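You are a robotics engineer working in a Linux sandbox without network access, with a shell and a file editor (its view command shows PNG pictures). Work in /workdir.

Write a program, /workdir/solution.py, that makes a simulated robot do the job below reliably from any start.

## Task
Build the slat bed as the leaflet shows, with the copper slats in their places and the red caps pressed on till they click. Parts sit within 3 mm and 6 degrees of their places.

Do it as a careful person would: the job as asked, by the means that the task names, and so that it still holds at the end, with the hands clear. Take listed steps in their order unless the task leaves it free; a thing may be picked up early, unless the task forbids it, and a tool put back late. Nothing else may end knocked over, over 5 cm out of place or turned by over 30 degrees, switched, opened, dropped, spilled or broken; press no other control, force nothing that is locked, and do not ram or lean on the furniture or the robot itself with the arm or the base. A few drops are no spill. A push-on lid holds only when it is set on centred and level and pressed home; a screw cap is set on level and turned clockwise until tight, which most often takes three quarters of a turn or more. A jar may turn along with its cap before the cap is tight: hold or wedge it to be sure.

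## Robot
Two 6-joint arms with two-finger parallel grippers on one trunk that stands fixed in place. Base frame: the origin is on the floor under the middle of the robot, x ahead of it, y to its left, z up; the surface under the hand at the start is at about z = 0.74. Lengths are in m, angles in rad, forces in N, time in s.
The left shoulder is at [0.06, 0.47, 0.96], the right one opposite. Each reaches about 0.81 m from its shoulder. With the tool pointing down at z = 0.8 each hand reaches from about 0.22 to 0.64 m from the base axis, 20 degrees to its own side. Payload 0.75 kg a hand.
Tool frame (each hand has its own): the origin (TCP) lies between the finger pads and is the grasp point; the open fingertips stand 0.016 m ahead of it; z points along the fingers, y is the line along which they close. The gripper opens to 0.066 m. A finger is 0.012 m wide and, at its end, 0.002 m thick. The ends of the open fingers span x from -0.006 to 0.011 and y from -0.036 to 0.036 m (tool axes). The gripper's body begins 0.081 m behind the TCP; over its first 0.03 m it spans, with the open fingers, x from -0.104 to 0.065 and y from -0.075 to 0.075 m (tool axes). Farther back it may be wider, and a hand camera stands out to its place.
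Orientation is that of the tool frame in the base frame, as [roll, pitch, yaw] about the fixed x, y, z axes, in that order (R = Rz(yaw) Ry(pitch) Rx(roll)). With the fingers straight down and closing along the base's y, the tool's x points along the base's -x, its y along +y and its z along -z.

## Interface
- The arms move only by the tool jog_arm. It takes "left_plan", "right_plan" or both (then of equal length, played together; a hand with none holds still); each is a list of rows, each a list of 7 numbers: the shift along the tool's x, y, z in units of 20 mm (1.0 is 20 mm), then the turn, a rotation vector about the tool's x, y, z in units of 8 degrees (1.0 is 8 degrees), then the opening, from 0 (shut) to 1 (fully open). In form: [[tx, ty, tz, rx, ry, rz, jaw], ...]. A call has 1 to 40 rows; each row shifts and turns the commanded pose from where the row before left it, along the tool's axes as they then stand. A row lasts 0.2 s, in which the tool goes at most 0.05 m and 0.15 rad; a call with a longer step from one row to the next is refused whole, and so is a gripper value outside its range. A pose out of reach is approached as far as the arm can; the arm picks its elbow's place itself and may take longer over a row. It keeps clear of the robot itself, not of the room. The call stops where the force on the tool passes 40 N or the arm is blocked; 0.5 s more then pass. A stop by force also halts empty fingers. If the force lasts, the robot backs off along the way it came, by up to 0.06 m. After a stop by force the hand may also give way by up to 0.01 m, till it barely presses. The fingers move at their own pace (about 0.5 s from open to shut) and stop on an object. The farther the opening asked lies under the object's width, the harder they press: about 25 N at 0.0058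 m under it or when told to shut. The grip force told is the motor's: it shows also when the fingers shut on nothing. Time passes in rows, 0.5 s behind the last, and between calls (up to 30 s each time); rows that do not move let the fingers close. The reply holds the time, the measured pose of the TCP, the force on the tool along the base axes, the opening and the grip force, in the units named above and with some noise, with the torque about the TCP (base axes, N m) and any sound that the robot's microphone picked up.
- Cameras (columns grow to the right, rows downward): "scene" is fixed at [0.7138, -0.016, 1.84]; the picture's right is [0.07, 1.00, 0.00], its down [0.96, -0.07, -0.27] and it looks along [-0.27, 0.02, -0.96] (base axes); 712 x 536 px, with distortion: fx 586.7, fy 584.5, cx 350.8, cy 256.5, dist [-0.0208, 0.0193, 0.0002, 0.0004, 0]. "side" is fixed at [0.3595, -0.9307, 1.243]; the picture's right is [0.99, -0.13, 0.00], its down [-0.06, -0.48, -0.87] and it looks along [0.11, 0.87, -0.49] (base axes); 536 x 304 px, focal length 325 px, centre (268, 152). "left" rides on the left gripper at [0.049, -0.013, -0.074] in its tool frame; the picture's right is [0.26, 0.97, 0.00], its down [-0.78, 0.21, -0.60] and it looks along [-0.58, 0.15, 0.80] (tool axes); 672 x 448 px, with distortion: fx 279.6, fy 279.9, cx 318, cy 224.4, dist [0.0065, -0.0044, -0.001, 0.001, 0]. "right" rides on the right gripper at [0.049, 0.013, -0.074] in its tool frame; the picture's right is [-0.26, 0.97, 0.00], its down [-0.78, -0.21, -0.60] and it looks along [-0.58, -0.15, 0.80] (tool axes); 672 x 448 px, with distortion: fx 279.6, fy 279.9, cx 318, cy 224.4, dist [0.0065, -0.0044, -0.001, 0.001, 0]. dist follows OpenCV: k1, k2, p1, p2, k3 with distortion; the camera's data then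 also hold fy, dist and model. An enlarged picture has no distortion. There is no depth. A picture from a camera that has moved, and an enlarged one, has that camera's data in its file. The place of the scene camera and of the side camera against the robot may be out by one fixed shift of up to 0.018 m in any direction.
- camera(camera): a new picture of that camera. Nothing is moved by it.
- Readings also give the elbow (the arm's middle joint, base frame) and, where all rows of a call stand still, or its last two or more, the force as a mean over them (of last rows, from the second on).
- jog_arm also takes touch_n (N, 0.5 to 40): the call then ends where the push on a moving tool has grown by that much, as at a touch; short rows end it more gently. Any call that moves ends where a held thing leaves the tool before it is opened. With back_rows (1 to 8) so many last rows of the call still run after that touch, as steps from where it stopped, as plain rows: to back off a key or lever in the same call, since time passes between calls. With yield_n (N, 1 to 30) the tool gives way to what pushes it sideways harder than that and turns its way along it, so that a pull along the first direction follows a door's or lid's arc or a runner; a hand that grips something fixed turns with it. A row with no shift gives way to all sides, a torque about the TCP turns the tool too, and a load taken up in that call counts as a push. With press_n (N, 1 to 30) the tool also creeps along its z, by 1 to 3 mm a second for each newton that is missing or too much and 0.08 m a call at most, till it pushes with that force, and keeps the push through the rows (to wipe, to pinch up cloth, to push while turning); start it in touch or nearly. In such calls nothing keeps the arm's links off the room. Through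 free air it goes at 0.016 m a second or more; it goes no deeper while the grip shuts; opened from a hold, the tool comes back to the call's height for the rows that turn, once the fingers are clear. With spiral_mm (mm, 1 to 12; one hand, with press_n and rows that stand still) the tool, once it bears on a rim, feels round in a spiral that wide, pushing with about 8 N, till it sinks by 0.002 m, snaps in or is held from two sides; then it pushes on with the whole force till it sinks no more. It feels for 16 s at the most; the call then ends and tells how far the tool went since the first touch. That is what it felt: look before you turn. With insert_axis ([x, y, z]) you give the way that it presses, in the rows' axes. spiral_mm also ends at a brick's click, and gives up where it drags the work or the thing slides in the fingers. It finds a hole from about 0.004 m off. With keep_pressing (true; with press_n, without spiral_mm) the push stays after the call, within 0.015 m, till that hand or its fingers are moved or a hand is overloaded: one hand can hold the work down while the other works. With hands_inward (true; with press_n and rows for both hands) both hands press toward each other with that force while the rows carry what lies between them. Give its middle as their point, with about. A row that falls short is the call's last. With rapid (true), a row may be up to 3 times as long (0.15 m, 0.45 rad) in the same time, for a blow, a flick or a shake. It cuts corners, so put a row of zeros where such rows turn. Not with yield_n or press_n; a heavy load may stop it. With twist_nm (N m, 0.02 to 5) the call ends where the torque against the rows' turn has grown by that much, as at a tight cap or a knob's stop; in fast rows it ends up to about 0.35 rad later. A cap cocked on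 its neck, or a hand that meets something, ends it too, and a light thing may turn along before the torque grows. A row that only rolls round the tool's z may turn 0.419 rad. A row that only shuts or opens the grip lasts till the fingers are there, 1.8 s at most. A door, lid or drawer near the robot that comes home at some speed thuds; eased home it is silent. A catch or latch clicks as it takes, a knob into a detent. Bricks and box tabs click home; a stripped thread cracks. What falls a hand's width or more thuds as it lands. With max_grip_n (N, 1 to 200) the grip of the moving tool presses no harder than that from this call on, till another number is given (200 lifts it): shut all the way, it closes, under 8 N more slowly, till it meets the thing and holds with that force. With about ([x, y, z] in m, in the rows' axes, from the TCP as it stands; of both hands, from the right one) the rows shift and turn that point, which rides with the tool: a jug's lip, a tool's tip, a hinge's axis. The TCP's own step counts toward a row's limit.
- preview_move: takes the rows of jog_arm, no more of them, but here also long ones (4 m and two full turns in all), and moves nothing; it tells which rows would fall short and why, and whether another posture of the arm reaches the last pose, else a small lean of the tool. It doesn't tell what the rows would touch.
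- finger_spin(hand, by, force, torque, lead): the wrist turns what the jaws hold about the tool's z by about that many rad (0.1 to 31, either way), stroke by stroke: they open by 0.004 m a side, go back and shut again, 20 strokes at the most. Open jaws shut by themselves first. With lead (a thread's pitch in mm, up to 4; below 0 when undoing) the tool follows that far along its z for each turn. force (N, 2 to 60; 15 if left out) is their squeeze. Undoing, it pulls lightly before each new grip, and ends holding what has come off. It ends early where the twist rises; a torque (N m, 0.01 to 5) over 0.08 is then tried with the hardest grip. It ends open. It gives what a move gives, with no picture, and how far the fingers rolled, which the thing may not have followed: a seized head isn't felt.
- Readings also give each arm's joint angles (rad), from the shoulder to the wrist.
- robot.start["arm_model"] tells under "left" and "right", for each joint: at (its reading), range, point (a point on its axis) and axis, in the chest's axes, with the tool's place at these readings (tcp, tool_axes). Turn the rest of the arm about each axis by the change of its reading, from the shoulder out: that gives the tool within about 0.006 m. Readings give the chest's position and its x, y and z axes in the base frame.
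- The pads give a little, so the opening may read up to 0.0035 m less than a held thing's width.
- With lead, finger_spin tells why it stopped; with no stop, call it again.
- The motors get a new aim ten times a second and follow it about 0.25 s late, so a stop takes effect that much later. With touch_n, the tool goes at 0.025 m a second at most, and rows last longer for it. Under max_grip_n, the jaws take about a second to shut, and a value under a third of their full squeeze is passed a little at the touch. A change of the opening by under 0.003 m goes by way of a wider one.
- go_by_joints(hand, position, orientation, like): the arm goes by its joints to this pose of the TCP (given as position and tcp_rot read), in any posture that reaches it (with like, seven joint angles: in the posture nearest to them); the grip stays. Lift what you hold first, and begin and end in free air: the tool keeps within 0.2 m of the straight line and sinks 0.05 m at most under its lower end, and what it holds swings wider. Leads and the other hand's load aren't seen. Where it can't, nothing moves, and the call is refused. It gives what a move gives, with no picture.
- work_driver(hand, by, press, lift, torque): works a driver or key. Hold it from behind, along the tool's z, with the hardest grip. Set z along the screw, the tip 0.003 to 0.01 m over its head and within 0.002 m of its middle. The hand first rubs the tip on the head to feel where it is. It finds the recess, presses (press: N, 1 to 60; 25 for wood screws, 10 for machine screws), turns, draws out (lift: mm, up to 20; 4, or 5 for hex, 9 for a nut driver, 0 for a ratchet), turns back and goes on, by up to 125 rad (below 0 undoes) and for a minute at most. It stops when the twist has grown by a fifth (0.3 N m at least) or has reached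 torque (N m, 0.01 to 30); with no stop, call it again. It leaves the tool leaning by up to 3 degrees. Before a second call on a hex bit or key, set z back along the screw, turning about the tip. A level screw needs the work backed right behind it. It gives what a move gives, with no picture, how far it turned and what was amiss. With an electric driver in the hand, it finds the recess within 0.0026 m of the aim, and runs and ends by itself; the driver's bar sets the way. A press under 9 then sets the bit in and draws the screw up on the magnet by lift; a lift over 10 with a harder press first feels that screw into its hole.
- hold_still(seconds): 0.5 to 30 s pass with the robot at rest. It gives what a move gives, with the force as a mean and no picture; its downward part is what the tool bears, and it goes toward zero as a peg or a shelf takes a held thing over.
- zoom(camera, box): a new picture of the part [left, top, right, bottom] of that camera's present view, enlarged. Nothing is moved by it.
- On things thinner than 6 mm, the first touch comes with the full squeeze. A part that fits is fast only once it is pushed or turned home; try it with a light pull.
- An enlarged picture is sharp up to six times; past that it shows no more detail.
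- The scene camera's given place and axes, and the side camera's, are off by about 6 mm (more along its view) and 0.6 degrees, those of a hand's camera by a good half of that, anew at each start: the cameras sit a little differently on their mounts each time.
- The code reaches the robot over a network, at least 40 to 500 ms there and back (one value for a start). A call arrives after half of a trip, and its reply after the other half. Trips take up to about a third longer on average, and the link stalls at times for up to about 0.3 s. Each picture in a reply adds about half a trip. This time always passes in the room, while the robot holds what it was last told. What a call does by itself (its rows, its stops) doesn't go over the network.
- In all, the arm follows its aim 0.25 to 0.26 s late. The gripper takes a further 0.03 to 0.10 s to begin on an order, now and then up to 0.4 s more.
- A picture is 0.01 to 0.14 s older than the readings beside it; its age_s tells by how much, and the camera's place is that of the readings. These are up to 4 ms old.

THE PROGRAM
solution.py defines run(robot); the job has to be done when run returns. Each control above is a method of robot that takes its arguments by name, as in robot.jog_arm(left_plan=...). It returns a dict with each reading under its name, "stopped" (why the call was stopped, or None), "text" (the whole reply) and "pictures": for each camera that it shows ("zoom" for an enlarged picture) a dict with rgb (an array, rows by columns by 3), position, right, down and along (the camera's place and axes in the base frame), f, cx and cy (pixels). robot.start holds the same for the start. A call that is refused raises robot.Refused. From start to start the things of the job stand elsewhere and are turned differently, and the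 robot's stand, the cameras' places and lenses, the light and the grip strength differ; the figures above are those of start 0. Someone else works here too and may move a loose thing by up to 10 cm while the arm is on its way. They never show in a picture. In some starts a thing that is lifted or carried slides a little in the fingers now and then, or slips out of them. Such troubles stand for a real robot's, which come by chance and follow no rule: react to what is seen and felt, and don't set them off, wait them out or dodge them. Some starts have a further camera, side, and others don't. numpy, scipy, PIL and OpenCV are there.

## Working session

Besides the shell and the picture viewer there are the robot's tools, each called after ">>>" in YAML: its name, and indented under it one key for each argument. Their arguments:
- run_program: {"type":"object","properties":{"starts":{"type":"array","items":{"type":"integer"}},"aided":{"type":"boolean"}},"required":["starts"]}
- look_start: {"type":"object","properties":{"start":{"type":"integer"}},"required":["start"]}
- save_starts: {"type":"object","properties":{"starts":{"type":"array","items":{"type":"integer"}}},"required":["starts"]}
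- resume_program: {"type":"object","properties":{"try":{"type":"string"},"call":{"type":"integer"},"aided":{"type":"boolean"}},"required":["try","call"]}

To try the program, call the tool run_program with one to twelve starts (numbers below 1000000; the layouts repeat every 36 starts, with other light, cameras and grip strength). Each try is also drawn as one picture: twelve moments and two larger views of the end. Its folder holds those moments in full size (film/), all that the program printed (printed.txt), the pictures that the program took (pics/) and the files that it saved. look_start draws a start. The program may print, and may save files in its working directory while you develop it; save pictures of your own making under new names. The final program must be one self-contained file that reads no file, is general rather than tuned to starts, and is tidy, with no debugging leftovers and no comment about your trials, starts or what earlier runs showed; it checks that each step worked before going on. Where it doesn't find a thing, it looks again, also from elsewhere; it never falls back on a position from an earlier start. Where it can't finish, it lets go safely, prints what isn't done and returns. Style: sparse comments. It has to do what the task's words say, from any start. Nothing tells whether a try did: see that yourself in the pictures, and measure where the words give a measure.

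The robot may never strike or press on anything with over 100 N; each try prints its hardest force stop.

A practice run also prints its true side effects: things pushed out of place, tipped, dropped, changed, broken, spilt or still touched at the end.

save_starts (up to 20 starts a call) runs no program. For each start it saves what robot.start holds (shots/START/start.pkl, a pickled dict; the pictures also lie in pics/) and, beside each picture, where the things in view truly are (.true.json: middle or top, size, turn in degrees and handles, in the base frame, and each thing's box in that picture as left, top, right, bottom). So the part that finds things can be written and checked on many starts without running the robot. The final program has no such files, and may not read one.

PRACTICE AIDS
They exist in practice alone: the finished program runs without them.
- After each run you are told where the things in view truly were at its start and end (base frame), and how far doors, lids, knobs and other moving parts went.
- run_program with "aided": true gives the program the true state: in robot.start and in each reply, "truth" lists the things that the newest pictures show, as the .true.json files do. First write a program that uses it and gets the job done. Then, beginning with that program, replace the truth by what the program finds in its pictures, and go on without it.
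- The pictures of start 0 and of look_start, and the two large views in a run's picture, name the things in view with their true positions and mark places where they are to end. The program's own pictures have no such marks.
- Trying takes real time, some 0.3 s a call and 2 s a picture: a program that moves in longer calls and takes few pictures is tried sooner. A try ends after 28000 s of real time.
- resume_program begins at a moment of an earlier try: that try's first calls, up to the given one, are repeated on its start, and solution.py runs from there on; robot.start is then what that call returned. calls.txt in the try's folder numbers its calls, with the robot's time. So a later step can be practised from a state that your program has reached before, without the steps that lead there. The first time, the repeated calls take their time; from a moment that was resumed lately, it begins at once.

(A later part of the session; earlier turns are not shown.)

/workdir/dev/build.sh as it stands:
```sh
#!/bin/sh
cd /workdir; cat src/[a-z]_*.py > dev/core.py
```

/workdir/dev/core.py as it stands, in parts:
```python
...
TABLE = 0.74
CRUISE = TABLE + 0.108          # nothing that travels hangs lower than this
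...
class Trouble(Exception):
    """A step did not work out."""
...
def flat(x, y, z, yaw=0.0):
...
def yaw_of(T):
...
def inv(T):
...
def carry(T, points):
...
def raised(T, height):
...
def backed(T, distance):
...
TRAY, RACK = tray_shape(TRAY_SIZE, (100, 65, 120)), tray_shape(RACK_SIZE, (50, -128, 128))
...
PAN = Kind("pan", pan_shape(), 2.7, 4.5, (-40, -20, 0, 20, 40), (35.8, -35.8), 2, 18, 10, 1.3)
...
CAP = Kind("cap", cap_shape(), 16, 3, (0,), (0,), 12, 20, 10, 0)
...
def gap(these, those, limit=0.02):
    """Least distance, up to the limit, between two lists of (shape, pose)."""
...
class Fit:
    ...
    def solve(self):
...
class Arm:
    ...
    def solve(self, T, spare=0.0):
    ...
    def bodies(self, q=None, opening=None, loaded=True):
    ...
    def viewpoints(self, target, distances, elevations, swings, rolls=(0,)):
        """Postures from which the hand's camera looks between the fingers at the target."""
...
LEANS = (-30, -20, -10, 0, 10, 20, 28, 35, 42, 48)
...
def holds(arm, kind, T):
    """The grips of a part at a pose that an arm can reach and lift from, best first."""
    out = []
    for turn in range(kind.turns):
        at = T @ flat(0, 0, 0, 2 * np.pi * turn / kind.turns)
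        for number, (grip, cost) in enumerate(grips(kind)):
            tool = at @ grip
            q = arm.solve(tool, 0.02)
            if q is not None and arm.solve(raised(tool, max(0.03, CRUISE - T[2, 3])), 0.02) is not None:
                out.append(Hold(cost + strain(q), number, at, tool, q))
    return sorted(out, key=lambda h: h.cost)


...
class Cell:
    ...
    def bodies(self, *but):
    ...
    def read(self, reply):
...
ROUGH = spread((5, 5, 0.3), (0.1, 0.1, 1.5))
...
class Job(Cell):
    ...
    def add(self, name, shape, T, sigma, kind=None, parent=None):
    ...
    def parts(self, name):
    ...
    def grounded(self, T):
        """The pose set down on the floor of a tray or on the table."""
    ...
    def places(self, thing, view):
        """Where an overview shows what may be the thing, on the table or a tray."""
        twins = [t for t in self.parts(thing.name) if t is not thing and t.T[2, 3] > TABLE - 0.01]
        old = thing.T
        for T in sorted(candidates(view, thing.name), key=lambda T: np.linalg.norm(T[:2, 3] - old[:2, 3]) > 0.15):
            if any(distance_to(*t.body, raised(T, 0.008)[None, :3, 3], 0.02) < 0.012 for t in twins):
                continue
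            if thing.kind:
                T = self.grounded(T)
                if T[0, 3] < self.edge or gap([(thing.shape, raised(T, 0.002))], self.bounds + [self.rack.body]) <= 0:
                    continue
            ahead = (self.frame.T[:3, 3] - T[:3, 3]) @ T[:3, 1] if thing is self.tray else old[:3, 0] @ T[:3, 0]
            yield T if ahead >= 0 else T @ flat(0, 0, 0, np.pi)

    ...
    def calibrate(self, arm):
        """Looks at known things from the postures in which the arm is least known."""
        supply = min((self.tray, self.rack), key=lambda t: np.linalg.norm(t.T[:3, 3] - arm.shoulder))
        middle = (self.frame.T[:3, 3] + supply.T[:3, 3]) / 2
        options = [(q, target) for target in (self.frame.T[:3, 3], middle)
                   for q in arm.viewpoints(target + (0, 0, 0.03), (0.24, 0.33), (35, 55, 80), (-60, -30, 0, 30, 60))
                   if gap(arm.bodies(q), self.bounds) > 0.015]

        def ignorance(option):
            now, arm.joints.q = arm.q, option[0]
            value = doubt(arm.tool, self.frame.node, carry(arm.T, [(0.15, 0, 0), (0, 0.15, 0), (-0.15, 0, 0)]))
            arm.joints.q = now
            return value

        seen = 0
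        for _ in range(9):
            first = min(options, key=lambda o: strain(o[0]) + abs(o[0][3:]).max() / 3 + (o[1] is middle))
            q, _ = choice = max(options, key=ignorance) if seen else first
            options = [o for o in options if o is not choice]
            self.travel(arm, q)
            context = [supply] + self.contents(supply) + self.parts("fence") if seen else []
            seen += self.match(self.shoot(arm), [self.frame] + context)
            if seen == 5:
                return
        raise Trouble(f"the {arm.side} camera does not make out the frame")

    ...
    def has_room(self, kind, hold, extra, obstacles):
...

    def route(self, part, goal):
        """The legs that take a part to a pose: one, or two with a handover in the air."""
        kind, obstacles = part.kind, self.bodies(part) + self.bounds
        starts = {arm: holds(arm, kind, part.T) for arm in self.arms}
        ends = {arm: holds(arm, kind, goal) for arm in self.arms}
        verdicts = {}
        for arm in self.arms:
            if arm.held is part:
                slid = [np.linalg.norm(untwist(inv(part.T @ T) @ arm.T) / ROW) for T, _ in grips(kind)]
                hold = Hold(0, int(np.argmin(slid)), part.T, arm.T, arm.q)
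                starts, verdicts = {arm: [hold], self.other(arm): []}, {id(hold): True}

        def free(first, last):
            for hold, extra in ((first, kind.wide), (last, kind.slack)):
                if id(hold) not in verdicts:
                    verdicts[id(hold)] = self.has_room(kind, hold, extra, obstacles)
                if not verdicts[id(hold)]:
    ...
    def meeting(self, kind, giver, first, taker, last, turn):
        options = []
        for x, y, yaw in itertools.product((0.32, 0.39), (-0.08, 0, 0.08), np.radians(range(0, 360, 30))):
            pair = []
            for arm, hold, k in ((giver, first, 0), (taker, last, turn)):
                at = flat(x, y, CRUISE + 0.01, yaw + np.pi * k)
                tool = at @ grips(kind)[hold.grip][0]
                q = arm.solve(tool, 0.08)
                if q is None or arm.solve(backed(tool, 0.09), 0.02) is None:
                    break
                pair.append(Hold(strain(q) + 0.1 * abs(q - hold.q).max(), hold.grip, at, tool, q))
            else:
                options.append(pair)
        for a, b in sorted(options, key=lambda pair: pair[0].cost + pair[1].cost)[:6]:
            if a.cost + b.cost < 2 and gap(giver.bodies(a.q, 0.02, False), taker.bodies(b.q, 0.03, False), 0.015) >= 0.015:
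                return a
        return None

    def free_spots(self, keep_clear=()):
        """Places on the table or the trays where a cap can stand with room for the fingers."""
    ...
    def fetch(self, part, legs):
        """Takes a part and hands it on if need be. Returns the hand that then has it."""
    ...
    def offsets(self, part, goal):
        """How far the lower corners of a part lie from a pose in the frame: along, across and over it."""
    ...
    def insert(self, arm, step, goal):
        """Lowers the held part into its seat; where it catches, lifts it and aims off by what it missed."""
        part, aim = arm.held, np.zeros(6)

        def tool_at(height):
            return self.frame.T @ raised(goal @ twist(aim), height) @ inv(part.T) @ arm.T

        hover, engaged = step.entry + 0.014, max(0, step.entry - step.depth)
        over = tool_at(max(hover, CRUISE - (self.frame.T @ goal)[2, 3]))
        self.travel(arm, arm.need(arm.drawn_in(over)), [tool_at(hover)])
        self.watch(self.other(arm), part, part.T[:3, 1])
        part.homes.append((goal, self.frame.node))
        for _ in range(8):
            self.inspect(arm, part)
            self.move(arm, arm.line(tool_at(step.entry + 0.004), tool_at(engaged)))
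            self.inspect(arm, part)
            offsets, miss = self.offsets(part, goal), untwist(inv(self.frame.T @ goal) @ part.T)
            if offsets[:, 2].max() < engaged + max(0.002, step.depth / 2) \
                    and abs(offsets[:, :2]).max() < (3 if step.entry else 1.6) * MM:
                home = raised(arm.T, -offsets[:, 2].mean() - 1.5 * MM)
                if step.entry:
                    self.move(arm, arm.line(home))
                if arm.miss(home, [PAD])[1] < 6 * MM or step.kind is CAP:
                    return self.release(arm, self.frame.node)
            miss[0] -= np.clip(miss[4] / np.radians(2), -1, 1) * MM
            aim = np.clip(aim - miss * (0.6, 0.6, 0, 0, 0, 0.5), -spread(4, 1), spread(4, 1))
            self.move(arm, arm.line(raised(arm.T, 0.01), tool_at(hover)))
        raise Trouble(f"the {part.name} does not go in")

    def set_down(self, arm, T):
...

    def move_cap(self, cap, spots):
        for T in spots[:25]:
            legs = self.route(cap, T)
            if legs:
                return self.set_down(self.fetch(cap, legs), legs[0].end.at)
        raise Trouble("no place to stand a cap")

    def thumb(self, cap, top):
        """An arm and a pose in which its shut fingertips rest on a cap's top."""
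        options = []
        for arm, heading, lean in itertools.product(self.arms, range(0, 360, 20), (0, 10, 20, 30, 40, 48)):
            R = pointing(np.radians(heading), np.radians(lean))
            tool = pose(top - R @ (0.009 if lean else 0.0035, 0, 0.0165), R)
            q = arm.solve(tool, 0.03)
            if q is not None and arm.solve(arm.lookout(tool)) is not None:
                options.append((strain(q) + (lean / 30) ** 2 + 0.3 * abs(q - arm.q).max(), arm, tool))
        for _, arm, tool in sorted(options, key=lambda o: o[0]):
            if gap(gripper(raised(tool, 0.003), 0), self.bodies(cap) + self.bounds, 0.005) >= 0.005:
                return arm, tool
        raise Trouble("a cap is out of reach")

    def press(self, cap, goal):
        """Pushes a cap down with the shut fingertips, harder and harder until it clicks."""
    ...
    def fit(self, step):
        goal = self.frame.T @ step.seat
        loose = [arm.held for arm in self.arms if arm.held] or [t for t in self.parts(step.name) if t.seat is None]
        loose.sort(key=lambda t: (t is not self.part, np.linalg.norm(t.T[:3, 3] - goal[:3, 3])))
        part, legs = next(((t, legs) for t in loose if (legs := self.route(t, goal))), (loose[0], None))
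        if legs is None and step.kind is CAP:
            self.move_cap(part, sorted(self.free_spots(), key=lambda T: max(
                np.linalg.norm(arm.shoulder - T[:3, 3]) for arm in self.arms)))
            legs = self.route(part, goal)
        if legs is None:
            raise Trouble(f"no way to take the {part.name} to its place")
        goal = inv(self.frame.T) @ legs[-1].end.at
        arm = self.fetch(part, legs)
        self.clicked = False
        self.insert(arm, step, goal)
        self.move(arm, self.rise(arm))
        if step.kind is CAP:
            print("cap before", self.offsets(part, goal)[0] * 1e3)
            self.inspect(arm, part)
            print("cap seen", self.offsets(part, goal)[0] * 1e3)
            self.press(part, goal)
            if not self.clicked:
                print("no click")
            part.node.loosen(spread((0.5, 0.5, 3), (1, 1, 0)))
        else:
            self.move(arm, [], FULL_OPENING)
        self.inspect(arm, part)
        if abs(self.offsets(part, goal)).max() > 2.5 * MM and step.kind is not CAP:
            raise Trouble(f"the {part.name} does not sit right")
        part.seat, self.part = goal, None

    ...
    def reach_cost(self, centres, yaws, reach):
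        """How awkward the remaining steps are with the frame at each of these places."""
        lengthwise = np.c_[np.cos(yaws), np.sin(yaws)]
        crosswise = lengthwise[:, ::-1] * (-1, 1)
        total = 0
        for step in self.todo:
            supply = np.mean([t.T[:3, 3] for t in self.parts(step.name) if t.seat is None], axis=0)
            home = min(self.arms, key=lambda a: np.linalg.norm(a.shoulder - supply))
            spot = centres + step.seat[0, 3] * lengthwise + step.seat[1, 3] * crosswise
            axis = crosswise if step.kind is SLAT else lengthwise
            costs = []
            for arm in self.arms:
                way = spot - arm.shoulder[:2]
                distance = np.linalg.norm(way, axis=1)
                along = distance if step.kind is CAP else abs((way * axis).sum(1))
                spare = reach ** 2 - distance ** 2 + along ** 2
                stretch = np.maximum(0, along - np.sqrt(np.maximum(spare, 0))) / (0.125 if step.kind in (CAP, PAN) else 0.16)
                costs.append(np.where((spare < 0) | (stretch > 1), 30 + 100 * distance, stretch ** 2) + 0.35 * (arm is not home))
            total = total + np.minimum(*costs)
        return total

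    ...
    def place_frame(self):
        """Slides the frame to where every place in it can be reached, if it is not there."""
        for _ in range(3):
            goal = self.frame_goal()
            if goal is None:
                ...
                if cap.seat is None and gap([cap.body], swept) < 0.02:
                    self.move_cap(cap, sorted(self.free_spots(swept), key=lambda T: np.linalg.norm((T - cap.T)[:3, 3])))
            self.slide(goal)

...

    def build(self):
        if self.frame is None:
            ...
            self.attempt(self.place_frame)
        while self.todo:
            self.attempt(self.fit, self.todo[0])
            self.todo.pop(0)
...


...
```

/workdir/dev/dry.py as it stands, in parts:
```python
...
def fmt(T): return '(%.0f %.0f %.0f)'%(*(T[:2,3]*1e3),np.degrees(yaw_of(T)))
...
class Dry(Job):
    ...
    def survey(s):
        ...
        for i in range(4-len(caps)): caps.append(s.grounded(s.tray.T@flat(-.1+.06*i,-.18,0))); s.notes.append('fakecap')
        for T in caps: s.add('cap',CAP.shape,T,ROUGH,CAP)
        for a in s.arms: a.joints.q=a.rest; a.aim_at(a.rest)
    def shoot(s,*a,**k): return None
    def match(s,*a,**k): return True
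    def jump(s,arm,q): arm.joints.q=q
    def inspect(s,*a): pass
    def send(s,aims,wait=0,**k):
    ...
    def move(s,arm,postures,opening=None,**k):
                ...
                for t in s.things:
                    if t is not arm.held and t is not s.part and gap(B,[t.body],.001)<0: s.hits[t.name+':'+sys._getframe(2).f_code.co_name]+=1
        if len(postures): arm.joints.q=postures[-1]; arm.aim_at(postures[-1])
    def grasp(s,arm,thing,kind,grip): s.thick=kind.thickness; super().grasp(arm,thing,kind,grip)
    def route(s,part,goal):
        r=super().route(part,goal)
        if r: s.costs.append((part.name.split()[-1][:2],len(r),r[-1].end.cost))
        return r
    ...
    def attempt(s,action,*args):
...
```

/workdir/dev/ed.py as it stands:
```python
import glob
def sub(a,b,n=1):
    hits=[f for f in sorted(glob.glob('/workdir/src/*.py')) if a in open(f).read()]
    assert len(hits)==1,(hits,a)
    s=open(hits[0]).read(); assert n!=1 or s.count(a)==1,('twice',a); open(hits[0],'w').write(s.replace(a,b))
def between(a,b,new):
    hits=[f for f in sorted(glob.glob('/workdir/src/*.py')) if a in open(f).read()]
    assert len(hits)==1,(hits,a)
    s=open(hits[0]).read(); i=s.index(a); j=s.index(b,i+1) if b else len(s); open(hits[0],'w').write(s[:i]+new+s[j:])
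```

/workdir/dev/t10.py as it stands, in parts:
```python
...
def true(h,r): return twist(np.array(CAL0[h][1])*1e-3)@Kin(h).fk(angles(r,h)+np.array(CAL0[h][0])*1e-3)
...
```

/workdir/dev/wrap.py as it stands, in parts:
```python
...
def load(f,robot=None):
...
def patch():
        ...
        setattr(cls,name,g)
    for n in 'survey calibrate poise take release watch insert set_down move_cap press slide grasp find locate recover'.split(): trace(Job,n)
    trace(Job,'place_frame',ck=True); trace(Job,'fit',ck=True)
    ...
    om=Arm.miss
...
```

View /workdir/v/l31.png

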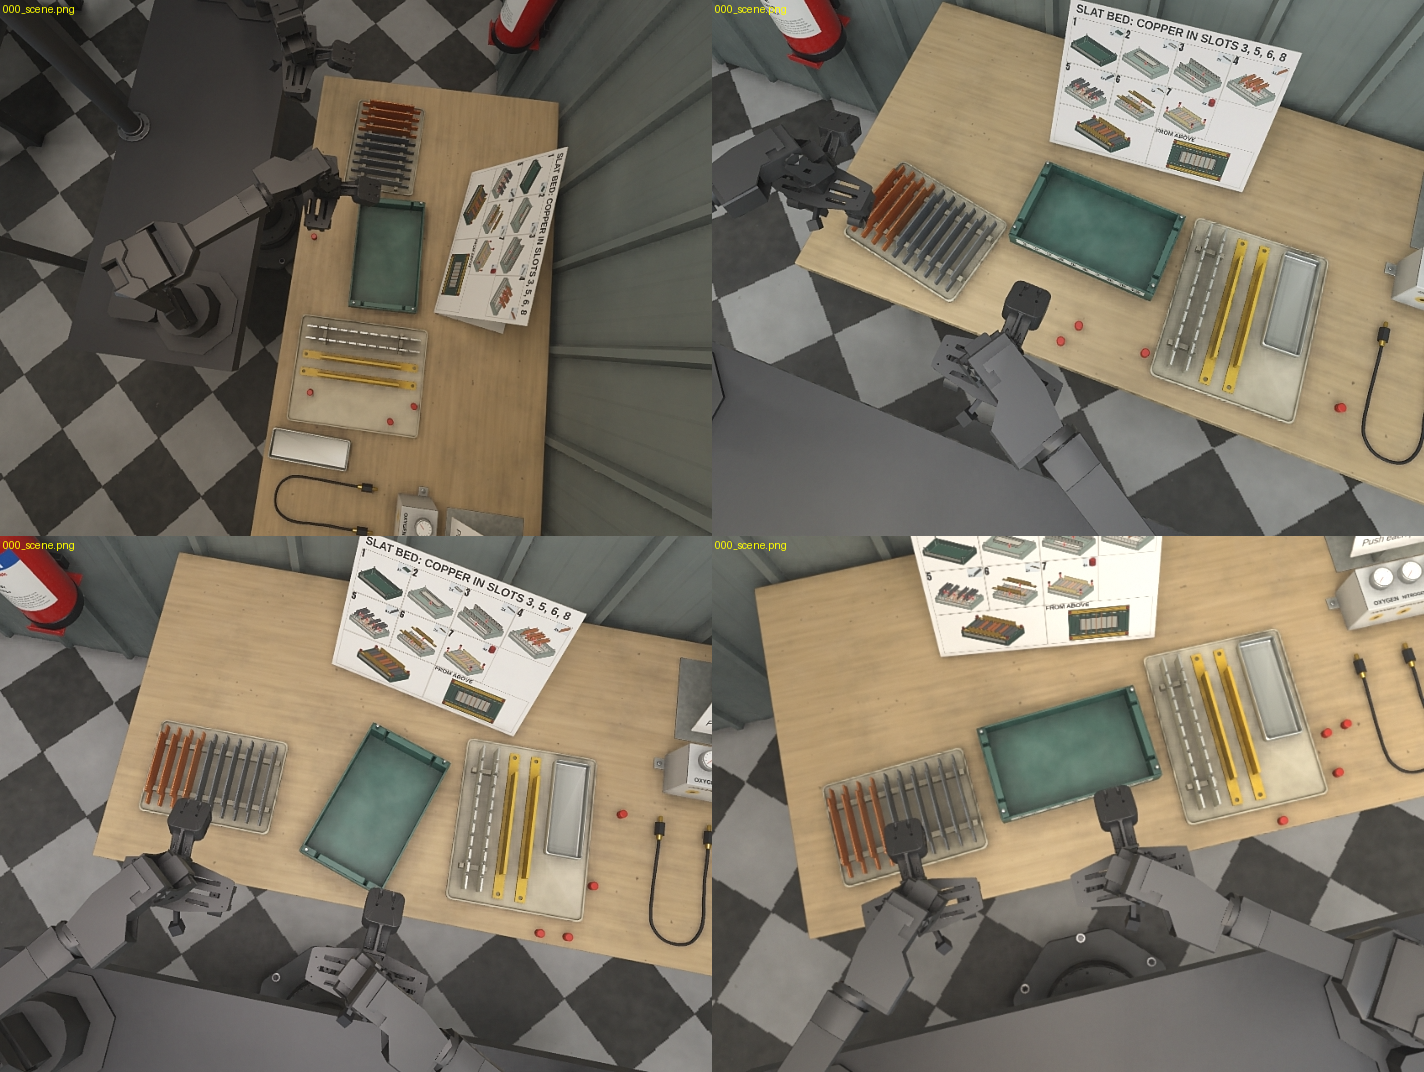

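```bash
cd /workdir; PYTHONPATH=dev python - <<'E'
from ed import *
between('''        options = [(q, target) for target in (self.frame.T[:3, 3], middle)''','''        def ignorance(''','''        options = []
        for distances in ((0.24, 0.33), (0.42,), (0.5,), (0.6,)):
            if len(options) < 15:
                options += [(q, target) for target in (self.frame.T[:3, 3], middle)
                            for q in arm.viewpoints(target + (0, 0, 0.03), distances, (35, 55, 80), range(-60, 61, 30))
                            if gap(arm.bodies(q), self.bounds) > 0.015]

''')
sub('''        for _ in range(9):
            first = min(''','''        for _ in range(min(9, len(options))):
            first = min(''')
between('''    def route(self, part, goal):''','''        ends = {arm: holds(''','''    def route(self, part, goal, start=None):
        """The legs that take a part to a pose: one, or two with a handover in the air."""
        kind, obstacles = part.kind, self.bodies(part) + self.bounds
        starts = {arm: holds(arm, kind, part.T if start is None else start) for arm in self.arms}
''')
sub('''            if arm.held is part:
                slid =''','''            if arm.held is part and start is None:
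                slid =''')
between('''    def move_cap(self, cap, spots):''','''    def thumb(''','''    def clear_away(self, cap, swept):
        for T in sorted(self.free_spots(swept), key=lambda T: np.linalg.norm((T - cap.T)[:3, 3]))[:40]:
            if legs := self.route(cap, T):
                return self.set_down(self.fetch(cap, legs), legs[0].end.at)
        raise Trouble("no place to stand a cap")

    def relay(self, cap, goal):
        """Stands a cap on the table, or on a free pin, where the other hand can take it over."""
        def remoteness(spot):
            return max(np.linalg.norm(arm.shoulder - spot[0][:3, 3]) for arm in self.arms) + 0.06 * bool(spot[1])

        spots = sorted(((T, None) for T in self.free_spots()), key=remoteness)[:30]
        for T, step in sorted(spots + [(self.frame.T @ step.seat, step) for step in self.todo[1:]], key=remoteness):
            if self.route(cap, goal, T) and (legs := self.route(cap, T)):
                arm, at = self.fetch(cap, legs), legs[0].end.at
                return self.insert(arm, step, inv(self.frame.T) @ at) if step else self.set_down(arm, at)

''')
sub('''            self.move_cap(part, sorted(self.free_spots(), key=lambda T: max(
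                np.linalg.norm(arm.shoulder - T[:3, 3]) for arm in self.arms)))
''','''            self.relay(part, goal)
''')
sub('''                    self.move_cap(cap, sorted(self.free_spots(swept), key=lambda T: np.linalg.norm((T - cap.T)[:3, 3])))
''','''                    self.clear_away(cap, swept)
''')
sub('''                stretch = np.maximum(0, along - np.sqrt(np.maximum(spare, 0))) / (0.125 if step.kind in (CAP, PAN) else 0.16)
                costs.append(np.where((spare < 0) | (stretch > 1), 30 + 100 * distance, stretch ** 2) + 0.35 * (arm is not home))
''','''                gain = {"cap": 0.1, "pan": 0.125}.get(step.name, 0.16)
                stretch = np.maximum(0, along - np.sqrt(np.maximum(spare, 0))) / gain
                costs.append(np.where((spare < 0) | (stretch > 1), 30 + 100 * distance, stretch ** 2)
                             + 0.35 * (arm is not home))
''')
sub('''        while self.todo:
            self.attempt(self.fit''','''        self.order_caps()
        while self.todo:
            self.attempt(self.fit''')
sub('''    def build(self):''','''    def order_caps(self):
        """The pins nearest to the caps come last: till then they can serve to pass a cap on."""
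        supply = np.mean([cap.T[:3, 3] for cap in self.parts("cap")], axis=0)
        home = min((arm.shoulder for arm in self.arms), key=lambda at: np.linalg.norm(at - supply))
        self.todo[-4:] = sorted(self.todo[-4:], key=lambda s: -np.linalg.norm((self.frame.T @ s.seat)[:3, 3] - home))

    def build(self):''')
E
sed -i "s/set_down move_cap press/set_down clear_away relay press/" dev/wrap.py
sh dev/build.sh; python dev/dry.py 2>&1 | cut -c1-200
```

```text
multiprocessing.pool.RemoteTraceback: 
"""
Traceback (most recent call last):
  File "/workdir/dev/dry.py", line 73, in line
    def line(a): return one(*a)[0]
                        ~~~^^^^
  File "/workdir/dev/dry.py", line 67, in one
    try: j.build()
         ~~~~~~~^^
  File "/workdir/dev/core.py", line 1818, in build
    self.attempt(self.fit, self.todo[0])
    ~~~~~~~~~~~~^^^^^^^^^^^^^^^^^^^^^^^^
  File "/workdir/dev/dry.py", line 62, in attempt
    try: return action(*args)
                ~~~~~~^^^^^^^
  File "/workdir/dev/core.py", line 1625, in fit
    self.relay(part, goal)
    ~~~~~~~~~~^^^^^^^^^^^^
  File "/workdir/dev/core.py", line 1585, in relay
    if self.route(cap, goal, T) and (legs := self.route(cap, T)):
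       ~~~~~~~~~~^^^^^^^^^^^^^^
TypeError: Dry.route() takes 3 positional arguments but 4 were given
"""

The above exception was the direct cause of the following exception:

Traceback (most recent call last):
  File "/workdir/dev/dry.py", line 78, in <module>
    for l in p.imap(line,[(n,jit) for n in (list(map(int,sys.argv[1:])) or range(36))]): print(l,flush=True)
             ~~~~~~^^^^^^^^^^^^^^^^^^^^^^^^^^^^^^^^^^^^^^^^^^^^^^^^^^^^^^^^^^^^^^^^^^^^
TypeError: Dry.route() takes 3 positional arguments but 4 were given
```

```bash
cd /workdir; python - <<'E'
s=open('dev/dry.py').read()
s=s.replace('''    def route(s,part,goal):
        r=super().route(part,goal)
        if r: s.costs''','''    def relay(s,cap,goal):
        super().relay(cap,goal); s.notes.append('Rpin' if cap.node.parent else 'Rtab')
    def route(s,part,goal,start=None):
        r=super().route(part,goal,start)
        if r and start is None: s.costs''')
open('dev/dry.py','w').write(s)
E
python dev/dry.py 2>&1 | cut -c1-200
```

```text
 0 ok slide2 (448 -6 -144)>(398 4 -144) Rpin edge-46 ho0 pa0.0 co0.0 sl0.0 fe0.0 ca0.7 rows3813  6s
 1 ok slide2 (596 -53 -87)>(456 -63 -87) Rpin edge-6 ho5 pa0.0 co0.2 sl1.6 fe0.2 ca0.2 rows4758  7s
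 2 ok slide2 (506 -59 1)>(406 11 1) Rpin edge-4 ho0 ca0.2 pa0.0 co0.7 sl0.4 fe1.1 rows3699  5s
 3 ok slide2 (482 -73 -174)>(402 -43 -174) edge-27 ho0 pa0.0 co0.0 sl0.8 fe0.0 ca0.8 rows3757  5s
 4 FAIL no way to take the cap to its place @4 fit slide2 (563 27 170)>(443 37 180) Rtab edge-83 ho2 pa0.2 co0.7 sl0.8 fe0.5 rows3065  6s
 5 ok slide2 (512 1 85)>(362 21 85) Rpin edge+30 ho0 pa0.0 co0.0 sl0.5 fe0.1 ca0.5 rows3765  5s
 6 ok slide2 (547 45 -142)>(447 35 -142) Rpin Rpin edge-96 ho0 pa0.2 co0.3 sl0.0 fe0.3 ca0.4 rows3789  6s
 7 ok fakecap slide2 (571 -15 162)>(441 25 -178) Rpin edge-91 ho1 pa0.1 co2.0 sl0.8 fe1.1 ca0.4 rows4078  6s
 8 ok slide2 (573 19 -10)>(413 19 0) Rpin edge-62 ho1 pa0.0 co1.8 sl0.5 fe1.1 ca0.2 rows3802  5s
 9 ok fakecap fakecap slide2 (571 27 -3)>(401 27 -3) Rpin edge-87 ho2 pa0.0 co1.5 sl0.3 fe1.1 ca0.2 rows4105  6s
10 ok fakecap slide2 (498 -24 -13)>(398 16 -3) Rpin edge-15 ho1 pa0.0 co1.0 sl0.4 fe1.1 ca0.2 rows4023  6s
11 ok slide2 (512 -102 -92)>(402 -92 -92) edge+32 ho5 pa0.0 co0.0 sl1.2 fe0.0 ca0.3 rows4235  6s
12 ok slide2 (558 -30 -171)>(418 -10 -171) Rpin edge-99 ho0 ca0.2 pa0.0 co0.2 sl0.4 fe0.5 rows3896  6s
13 ok slide2 (466 6 177)>(406 16 177) Rpin edge-22 ho1 pa0.0 co1.0 sl0.5 fe0.7 ca0.2 rows3866  6s
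14 ok slide1 (645 -111 -93)>(475 -101 -93) Rpin edge+1 ho7 ca0.3 pa0.0 co0.0 sl3.4 fe0.2 rows5342 {'cap:set_down': 2} 9s
15 ok slide2 (504 -14 175)>(404 26 175) Rpin edge-21 ho2 ca0.2 pa0.0 co1.5 sl0.5 fe0.7 rows4100  6s
16 ok slide2 (470 60 16)>(420 -0 16) Rpin edge-10 ho0 ca0.4 pa0.0 co0.2 sl0.2 fe0.2 rows3719  6s
17 ok slide2 (489 2 -90)>(369 2 -90) Rtab edge+55 ho1 pa0.0 co0.0 sl1.2 fe0.0 ca1.0 rows4143  7s
18 ok  edge+157 ho8 pa0.0 co0.1 sl1.2 fe0.4 ca0.5 rows4423  6s
19 FAIL the left hand cannot reach [0.6 0.3 0.8] @15 need<line<grasp<grasp<take<fetch<fit slide2 (552 -62 -7)>(442 -102 -7) edge-39 ho0 pa0.0 co0.0 sl1.2 rows1052  2s
20 ok slide2 (514 34 -89)>(364 54 -89) Rpin edge+3 ho0 pa0.0 co0.2 sl0.2 fe0.3 ca0.8 rows4141  6s
21 ok fakecap slide2 (481 2 -28)>(411 -18 -28) edge-37 ho6 pa0.0 co1.5 sl1.1 fe0.9 ca0.5 rows4298 {'cap:insert': 1} 6s
22 ok slide2 (541 -90 167)>(441 -100 167) edge-47 ho6 pa0.0 co0.0 sl1.7 fe0.0 ca0.4 rows4119  5s
23 ok  edge+43 ho4 pa0.0 co0.0 sl1.2 fe0.0 ca0.3 rows3996  5s
24 ok slide2 (503 -23 21)>(423 -13 21) Rpin edge-56 ho0 pa0.0 co0.1 sl0.2 fe0.2 ca0.4 rows3441  5s
25 ok slide2 (484 -92 179)>(374 -82 179) edge+3 ho0 pa0.0 co0.0 sl1.2 fe0.0 ca0.2 rows3775  5s
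26 ok slide2 (451 -3 179)>(411 7 179) Rpin edge-2 ho0 pa0.0 co0.8 sl0.6 fe1.7 ca0.2 rows4062  6s
27 ok slide2 (538 -50 -88)>(388 -40 -88) Rpin edge+15 ho3 ca0.1 pa0.0 co0.0 sl1.2 fe0.0 rows4519  6s
28 ok  edge+113 ho8 pa0.0 co0.0 sl1.3 fe0.0 ca0.6 rows4913  6s
29 ok fakecap slide2 (551 -18 -1)>(411 22 -1) Rpin edge-59 ho1 pa0.0 co1.9 sl0.5 fe1.1 ca0.2 rows3819  5s
30 ok slide2 (501 -105 -89)>(421 -95 -89) edge+60 ho6 pa0.0 co0.0 sl1.2 fe0.0 ca0.4 rows4525  6s
31 ok fakecap edge+149 ho6 pa0.0 co0.0 sl1.4 fe0.0 ca0.2 rows3971  4s
32 ok slide2 (520 -147 -91)>(390 -137 -91) edge+14 ho7 ca0.1 pa0.0 co0.0 sl1.2 fe0.0 rows4703  6s
33 ok slide2 (518 -18 15)>(418 -18 15) Rpin edge-24 ho0 ca0.3 pa0.0 co0.1 sl0.3 fe0.2 rows3552  5s
34 ok slide2 (613 -103 -90)>(463 -83 -90) edge-4 ho6 ca1.4 pa0.0 co0.0 sl1.2 fe0.2 rows4956  7s
35 ok fakecap slide2 (542 -110 -171)>(472 -190 -171) edge-15 ho8 ca1.3 pa0.0 co0.0 sl1.3 fe0.0 rows4408  5s
cap before [-0.   0.  -1.5]
cap seen [-0.   0.  -1.5]
cap before [ 0.   0.  -1.5]
cap seen [ 0.   0.  -1.5]
cap before [ 0.   0.  -1.5]
cap seen [ 0.   0.  -1.5]
cap before [ 0.   0.  -1.5]
cap seen [ 0.   0.  -1.5]
cap before [-0.   0.  -1.5]
cap seen [-0.   0.  -1.5]
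cap before [-0.   0.  -1.5]
cap seen [-0.   0.  -1.5]
cap before [-0.  -0.  -1.5]
cap seen [-0.  -0.  -1.5]
cap before [ 0.   0.  -1.5]
cap seen [ 0.   0.  -1.5]
cap before [-0.   0.  -1.5]
cap seen [-0.   0.  -1.5]
cap before [ 0.   0.  -1.5]
cap seen [ 0.   0.  -1.5]
cap before [ 0.   0.  -1.5]
cap seen [ 0.   0.  -1.5]
cap before [ 0.   0.  -1.5]
cap seen [ 0.   0.  -1.5]
cap before [-0.   0.  -1.5]
cap seen [-0.   0.  -1.5]
cap before [ 0.  -0.  -1.5]
cap seen [ 0.  -0.  -1.5]
cap before [ 0.   0.  -1.5]
cap seen [ 0.   0.  -1.5]
cap before [ 0.   0.  -1.5]
cap seen [ 0.   0.  -1.5]
cap before [-0.   0.  -1.5]
cap seen [-0.   0.  -1.5]
cap before [ 0.   0.  -1.5]
cap seen [ 0.   0.  -1.5]
cap before [-0.  -0.  -1.5]
cap seen [-0.  -0.  -1.5]
cap before [ 0.   0.  -1.5]
cap seen [ 0.   0.  -1.5]
cap before [ 0.   0.  -1.5]
cap seen [ 0.   0.  -1.5]
cap before [-0.  -0.  -1.5]
cap seen [-0.  -0.  -1.5]
cap before [ 0.   0.  -1.5]
cap seen [ 0.   0.  -1.5]
cap before [-0.   0.  -1.5]
cap seen [-0.   0.  -1.5]
cap before [-0.  -0.  -1.5]
cap seen [-0.  -0.  -1.5]
cap before [ 0.  -0.  -1.5]
cap seen [ 0.  -0.  -1.5]
cap before [-0.   0.  -1.5]
cap seen [-0.   0.  -1.5]
cap before [ 0.   0.  -1.5]
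cap seen [ 0.   0.  -1.5]
cap before [-0.   0.  -1.5]
cap seen [-0.   0.  -1.5]
cap before [-0.   0.  -1.5]
cap seen [-0.   0.  -1.5]
cap before [-0.   0.  -1.5]
cap seen [-0.   0.  -1.5]
cap before [ 0.   0.  -1.5]
cap seen [ 0.   0.  -1.5]
cap before [-0.  -0.  -1.5]
cap seen [-0.  -0.  -1.5]
cap before [-0.  -0.  -1.5]
cap seen [-0.  -0.  -1.5]
cap before [ 0.   0.  -1.5]
cap seen [ 0.   0.  -1.5]
cap before [ 0.   0.  -1.5]
cap seen [ 0.   0.  -1.5]
cap before [ 0.  -0.  -1.5]
cap seen [ 0.  -0.  -1.5]
cap before [-0.   0.  -1.5]
cap seen [-0.   0.  -1.5]
cap before [-0.  -0.  -1.5]
cap seen [-0.  -0.  -1.5]
cap before [-0.  -0.  -1.5]
cap seen [-0.  -0.  -1.5]
cap before [ 0.   0.  -1.5]
cap seen [ 0.   0.  -1.5]
cap before [-0.  -0.  -1.5]
cap seen [-0.  -0.  -1.5]
cap before [-0.   0.  -1.5]
cap seen [-0.   0.  -1.5]
cap before [ 0.   0.  -1.5]
cap seen [ 0.   0.  -1.5]
cap before [-0.  -0.  -1.5]
cap seen [-0.  -0.  -1.5]
cap before [ 0.   0.  -1.5]
cap seen [ 0.   0.  -1.5]
cap before [-0.   0.  -1.5]
cap seen [-0.   0.  -1.5]
cap before [ 0.   0.  -1.5]
cap seen [ 0.   0.  -1.5]
cap before [ 0.  -0.  -1.5]
cap seen [ 0.  -0.  -1.5]
cap before [ 0.   0.  -1.5]
cap seen [ 0.   0.  -1.5]
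cap before [ 0.   0.  -1.5]
cap seen [ 0.   0.  -1.5]
cap before [ 0.   0.  -1.5]
cap seen [ 0.   0.  -1.5]
cap before [ 0.   0.  -1.5]
cap seen [ 0.   0.  -1.5]
cap before [ 0.  -0.  -1.5]
cap seen [ 0.  -0.  -1.5]
cap before [ 0.  -0.  -1.5]
cap seen [ 0.  -0.  -1.5]
cap before [-0.  -0.  -1.5]
cap seen [-0.  -0.  -1.5]
cap before [-0.  -0.  -1.5]
cap seen [-0.  -0.  -1.5]
cap before [-0.   0.  -1.5]
cap seen [-0.   0.  -1.5]
cap before [ 0.  -0.  -1.5]
cap seen [ 0.  -0.  -1.5]
cap before [ 0.   0.  -1.5]
cap seen [ 0.   0.  -1.5]
cap before [ 0.  -0.  -1.5]
cap seen [ 0.  -0.  -1.5]
cap before [ 0.  -0.  -1.5]
cap seen [ 0.  -0.  -1.5]
cap before [ 0.  -0.  -1.5]
cap seen [ 0.  -0.  -1.5]
cap before [ 0.   0.  -1.5]
cap seen [ 0.   0.  -1.5]
cap before [-0.  -0.  -1.5]
cap seen [-0.  -0.  -1.5]
cap before [ 0.  -0.  -1.5]
cap seen [ 0.  -0.  -1.5]
cap before [ 0.  -0.  -1.5]
cap seen [ 0.  -0.  -1.5]
cap before [-0.  -0.  -1.5]
cap seen [-0.  -0.  -1.5]
cap before [-0.   0.  -1.5]
cap seen [-0.   0.  -1.5]
cap before [ 0.   0.  -1.5]
cap seen [ 0.   0.  -1.5]
cap before [ 0.  -0.  -1.5]
cap seen [ 0.  -0.  -1.5]
cap before [ 0.   0.  -1.5]
cap seen [ 0.   0.  -1.5]
```

```bash
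cd /workdir; PYTHONPATH=dev python - <<'E'
from ed import *
sub('''            print("cap before", self.offsets(part, goal)[0] * 1e3)
            self.inspect(arm, part)
            print("cap seen", self.offsets(part, goal)[0] * 1e3)
            self.press(part, goal)
            if not self.clicked:
                print("no click")
''','''            self.inspect(arm, part)
            self.press(part, goal)
''')
sub('''            if q is not None and arm.solve(raised(tool, max(0.03, CRUISE - T[2, 3])), 0.02) is not None:
''','''            if q is not None and all(arm.solve(P, 0.02) is not None for P in (raised(tool, 0.05), backed(tool, 0.035))):
''')
E
sh dev/build.sh; python dev/t27.py 4; python dev/dry.py 4 14 19 21 | cut -c1-200
```

```text
 4 FAIL no way to take the cap to its place @4 fit slide2 (5
 goal (586 113 180) [np.float64(0.636), np.float64(0.785)] caps ['(403 -245 0)', '(669 -407 0)', '(401 -333 0)', '(478 -480 0)']
   left ends [-30, -20, 20, 28, 35, 42, 48] free [-30, -20, 20, 28, 35, 42, 48] | st []| st []| st []| st []
   right ends [] free [] | st []| st []| st [20, 28, 35, 42, 48]| st [20, 28, 35, 42, 48]
 4 FAIL no way to take the cap to its place @4 fit slide2 (563 27 170)>(443 37 180) Rtab edge-83 ho2 pa0.2 co0.7 sl0.8 fe1.1 rows3067  6s
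14 ok slide1 (645 -111 -93)>(475 -101 -93) Rpin edge+1 ho7 ca0.3 pa0.0 co0.0 sl3.4 fe0.1 rows5336 {'cap:set_down': 2} 8s
19 ok slide2 (552 -62 -7)>(442 -102 -7) edge-39 ho5 pa0.0 co0.0 sl1.2 fe0.0 ca0.5 rows4089  5s
21 ok fakecap slide2 (481 2 -28)>(411 -18 -28) edge-37 ho5 pa0.0 co1.5 sl1.4 fe1.5 ca0.5 rows4156 {'cap:insert': 1} 6s
```

```bash
cd /workdir; cat > dev/t28.py <<'E'
import sys; sys.path.insert(0,'/workdir/dev')
from dry import *
# how graspable each cap is, at the start and once the tray is empty
for n in (list(map(int,sys.argv[1:])) or range(36)):
    j=Dry(n); j.survey(); out=[]
    for c in j.parts('cap'):
        ob=[t.body for t in j.things if t.kind in (None,CAP) and t is not c]+j.bounds
        a=j.arms[1]; H=[h for h in holds(a,CAP,c.T) if j.has_room(CAP,h,CAP.wide,ob)]
        L=sorted({LEANS[h.grip] for h in H}); 
        if len(H)<25: out.append(f'{fmt(c.T)} tray{(inv(j.tray.T)@c.T)[:3,3]*1e3} n{len(H)} {L}')
    if out: print(n,*out,j.notes)
E
python dev/t28.py
```

```text
3 (385 -572 0) tray[-103.4 -149.7    0. ] n19 [-30, -20, -10, 0, 10, 20, 28, 35, 42, 48] []
4 (403 -245 0) tray[-180.6   65.     0. ] n0 [] (669 -407 0) tray[  45.5 -148.4    0. ] n0 [] []
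6 (401 -218 0) tray[-183.7   56.8    0. ] n20 [-30, -20, -10, 0, 10, 20, 28, 35, 42, 48] []
12 (456 -164 0) tray[-111.8  200.5    0. ] n21 [-30, -20, -10, 0, 10, 20, 28, 35, 42, 48] (712 -541 0) tray[ 131.4 -185.4    0. ] n14 [-30, -20, 20, 28, 35, 42, 48] []
14 (457 -282 0) tray[-123.2  150.2    0. ] n19 [-30, -20, -10, 0, 10, 20, 28, 35, 42, 48] []
17 (294 -447 0) tray[-141. -123.    5.] n23 [-30, -20, -10, 0, 10, 20, 28, 35, 42, 48] []
20 (303 -349 0) tray[-181.6  -74.3    0. ] n8 [-30, -20, -10, 0, 10, 20] []
21 (298 -279 0) tray[-187.1   45.     0. ] n17 [-30, -20, -10, 0, 10, 20, 28, 35, 42] (400 -508 0) tray[ -85.5 -183.1    0. ] n18 [-30, -20, -10, 0, 10, 20, 28, 35] (385 -504 0) tray[-100. -180.    0.] n17 [-30, -20, -10, 0, 10, 20, 28] ['fakecap']
22 (357 -284 0) tray[-189.5   98.5    0. ] n23 [-30, -20, -10, 0, 10, 20, 28, 35, 42, 48] (362 -333 0) tray[-184.9   49.2    0. ] n13 [-30, -20, -10, 0, 10, 20, 28, 35] []
29 (638 -432 0) tray[  93.2 -120.1    5. ] n17 [-30, -20, -10, 0, 10, 20, 28, 35] ['fakecap']
32 (298 -459 0) tray[-186.5   15.     0. ] n4 [-30, -20, -10, 0] []
34 (411 -413 0) tray[-189.5   -4.5    0. ] n16 [-30, -20, -10, 0, 10, 20, 28, 35, 42, 48] (507 -161 0) tray[-102.1  251.     0. ] n8 [-30, -20, -10, 20, 28, 35, 42, 48] (492 -567 0) tray[-102.5 -155.     0. ] n22 [-30, -20, -10, 0, 10, 20, 28, 35, 42, 48] []
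35 (699 -270 0) tray[164.2 204.2   0. ] n10 [-30, 28, 35, 42, 48] ['fakecap']
```

View /workdir/shots/4/pics/000_scene.png

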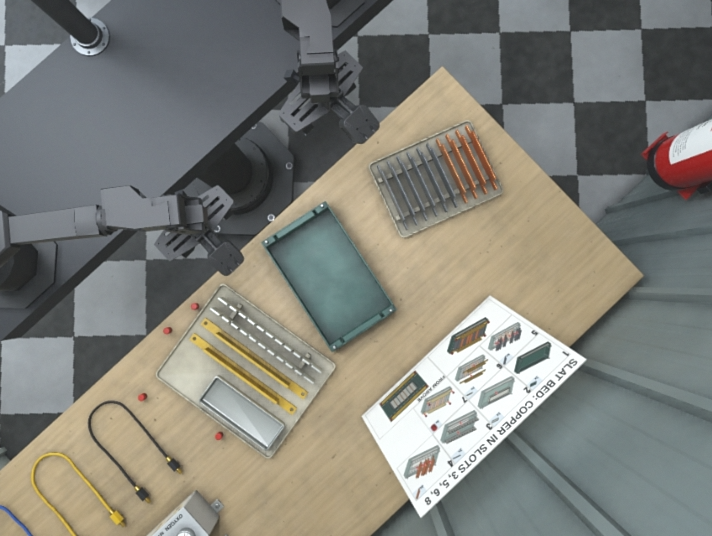

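```bash
cd /workdir; cat > dev/t29.py <<'E'
import sys,json,glob; sys.path.insert(0,'/workdir/dev')
from dry import *
import collections
sizes=collections.defaultdict(list)
for n in range(36):
    j=Dry(n); j.survey(); seen={}
    for f in sorted(glob.glob(f'/workdir/shots/{n}/pics/000_*.true.json')):
        for t in json.load(open(f))['things']: seen[(t['name'],tuple(t['centre']))]=t
    out=[]
    for t in seen.values():
        if any(k in t['name'] for k in('slat','fence','pan')): continue
        sizes[t['name']].append((t.get('size'),t['centre'][2]))
        T=flat(*t['centre'][:2],0,np.radians(t.get('yaw',0))); h=np.array(t['size'][:2])/2
        d=min(np.linalg.norm(np.maximum(0,abs(carry(inv(T),p.T[:3,3])[:2])-h)) for p in j.parts('cap')+j.parts('pan')+j.parts('fence'))
        if d<.13: out.append(f"{t['name']}:{d*1e3:.0f}")
    print(n,out,end='; ')
print()
for k,v in sizes.items(): print(k,len(v),v[0])
E
python dev/t29.py
```

```text
0 []; 1 []; 2 []; 3 []; 4 []; 5 []; 6 []; 7 []; 8 []; 9 []; 10 []; 11 []; 12 []; 13 []; 14 []; 15 []; 16 []; 17 []; 18 []; 19 []; 20 []; 21 []; 22 []; 23 []; 24 []; 25 []; 26 []; 27 []; 28 []; 29 []; 30 []; 31 []; 32 []; 33 []; 34 []; 35 []; 
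```

```bash
cd /workdir; PYTHONPATH=dev python - <<'E'
from ed import *
sub('''            if thing.kind:
                T = self.grounded(T)
''','''            if thing.kind:
                T = self.grounded(T @ flat(0, 0, 0, yaw_of(self.tray.T) * (thing.kind is CAP)))
''')
between('''    def relay(self, cap, goal):''','''    def thumb(''','''    def relay(self, caps, goal):
        """Stands one of the caps on the table, or on a free pin, from where a hand can take it to the goal."""
        def remoteness(spot):
            return max(np.linalg.norm(arm.shoulder - spot[0][:3, 3]) for arm in self.arms) + 0.06 * bool(spot[1])

        spots = sorted(((T, None) for T in self.free_spots()), key=remoteness)[:30]
        spots += [(self.frame.T @ step.seat, step) for step in self.todo[1:]]
        for cap, (T, step) in itertools.product(caps, sorted(spots, key=remoteness)):
            if self.route(cap, goal, T) and (legs := self.route(cap, T)):
                arm, at = self.fetch(cap, legs), legs[0].end.at
                self.insert(arm, step, inv(self.frame.T) @ at) if step else self.set_down(arm, at)
                return cap
        raise Trouble("no way to pass a cap on")

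''')
sub('''            self.relay(part, goal)
''','''            part = self.relay(loose, goal)
''')
E
python - <<'E'
s=open('/workdir/dev/dry.py').read()
s=s.replace('''        super().relay(cap,goal); s.notes.append('Rpin' if cap.node.parent else 'Rtab')''','''        cap=super().relay(cap,goal); s.notes.append('Rpin' if cap.node.parent else 'Rtab'); return cap''')
s=s.replace('''        for T in caps: s.add('cap',CAP.shape,T,ROUGH,CAP)''','''        for T in caps:
            T=flat(*T[:3,3],yaw_of(s.tray.T)); L=inv(s.tray.T)@T
            if T[2,3]<TABLE+.001:
                for k in (0,1):
                    if abs(L[1-k,3])<TRAY.high[1-k] and abs(L[k,3])<TRAY.high[k]+.014: L[k,3]=np.sign(L[k,3])*(TRAY.high[k]+.014)
            s.add('cap',CAP.shape,s.tray.T@L,ROUGH,CAP)''')
s=s.replace("s.hits[t.name+':'+sys._getframe(2).f_code.co_name]+=1","s.hits[t.name+':'+sys._getframe(2).f_code.co_name+str(len(s.todo))]+=1")
open('/workdir/dev/dry.py','w').write(s)
E
sh dev/build.sh; J=1 python dev/dry.py 2>&1 | cut -c1-200 | grep -v '^ *[0-9]* ok [^{]*$'; J=2 python dev/dry.py 2>&1 | cut -c1-200 | grep -v '^ *[0-9]* ok [^{]*$'
```

```text
 4 FAIL no way to pass a cap on @1 relay<relay<fit slide2 (563 27 170)>(443 37 180) Rpin edge-83 ho2 pa0.2 co1.5 sl1.0 fe0.5 ca0.4 rows4046  9s
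14 ok slide1 (645 -111 -93)>(475 -101 -93) Rpin edge+1 ho7 ca0.3 pa0.0 co0.0 sl3.4 fe0.0 rows5333 {'cap:set_down19': 2, 'cap:insert4': 2, 'cap:insert3': 1} 8s
21 ok fakecap slide2 (481 2 -28)>(411 -18 -28) edge-37 ho5 pa0.0 co0.6 sl1.0 fe1.5 ca0.5 rows4059 {'cap:insert3': 1} 6s
35 FAIL no way to pass a cap on @1 relay<relay<fit fakecap slide2 (542 -110 -171)>(472 -190 -171) edge-15 ho8 ca0.3 pa0.0 co0.0 sl1.4 fe0.0 rows4077  8s
 4 FAIL no way to pass a cap on @1 relay<relay<fit slide2 (563 27 170)>(443 37 180) Rpin edge-83 ho2 pa0.3 co1.5 sl1.2 fe1.1 ca0.4 rows4014  9s
14 ok slide1 (645 -111 -93)>(475 -101 -93) Rpin edge+1 ho7 ca0.2 pa0.0 co0.0 sl3.5 fe0.1 rows5279 {'cap:set_down19': 2, 'cap:insert4': 1} 8s
21 ok fakecap slide2 (481 2 -28)>(411 -18 -28) edge-37 ho6 pa0.0 co1.5 sl1.1 fe1.5 ca0.6 rows4203 {'cap:insert3': 1} 6s
```

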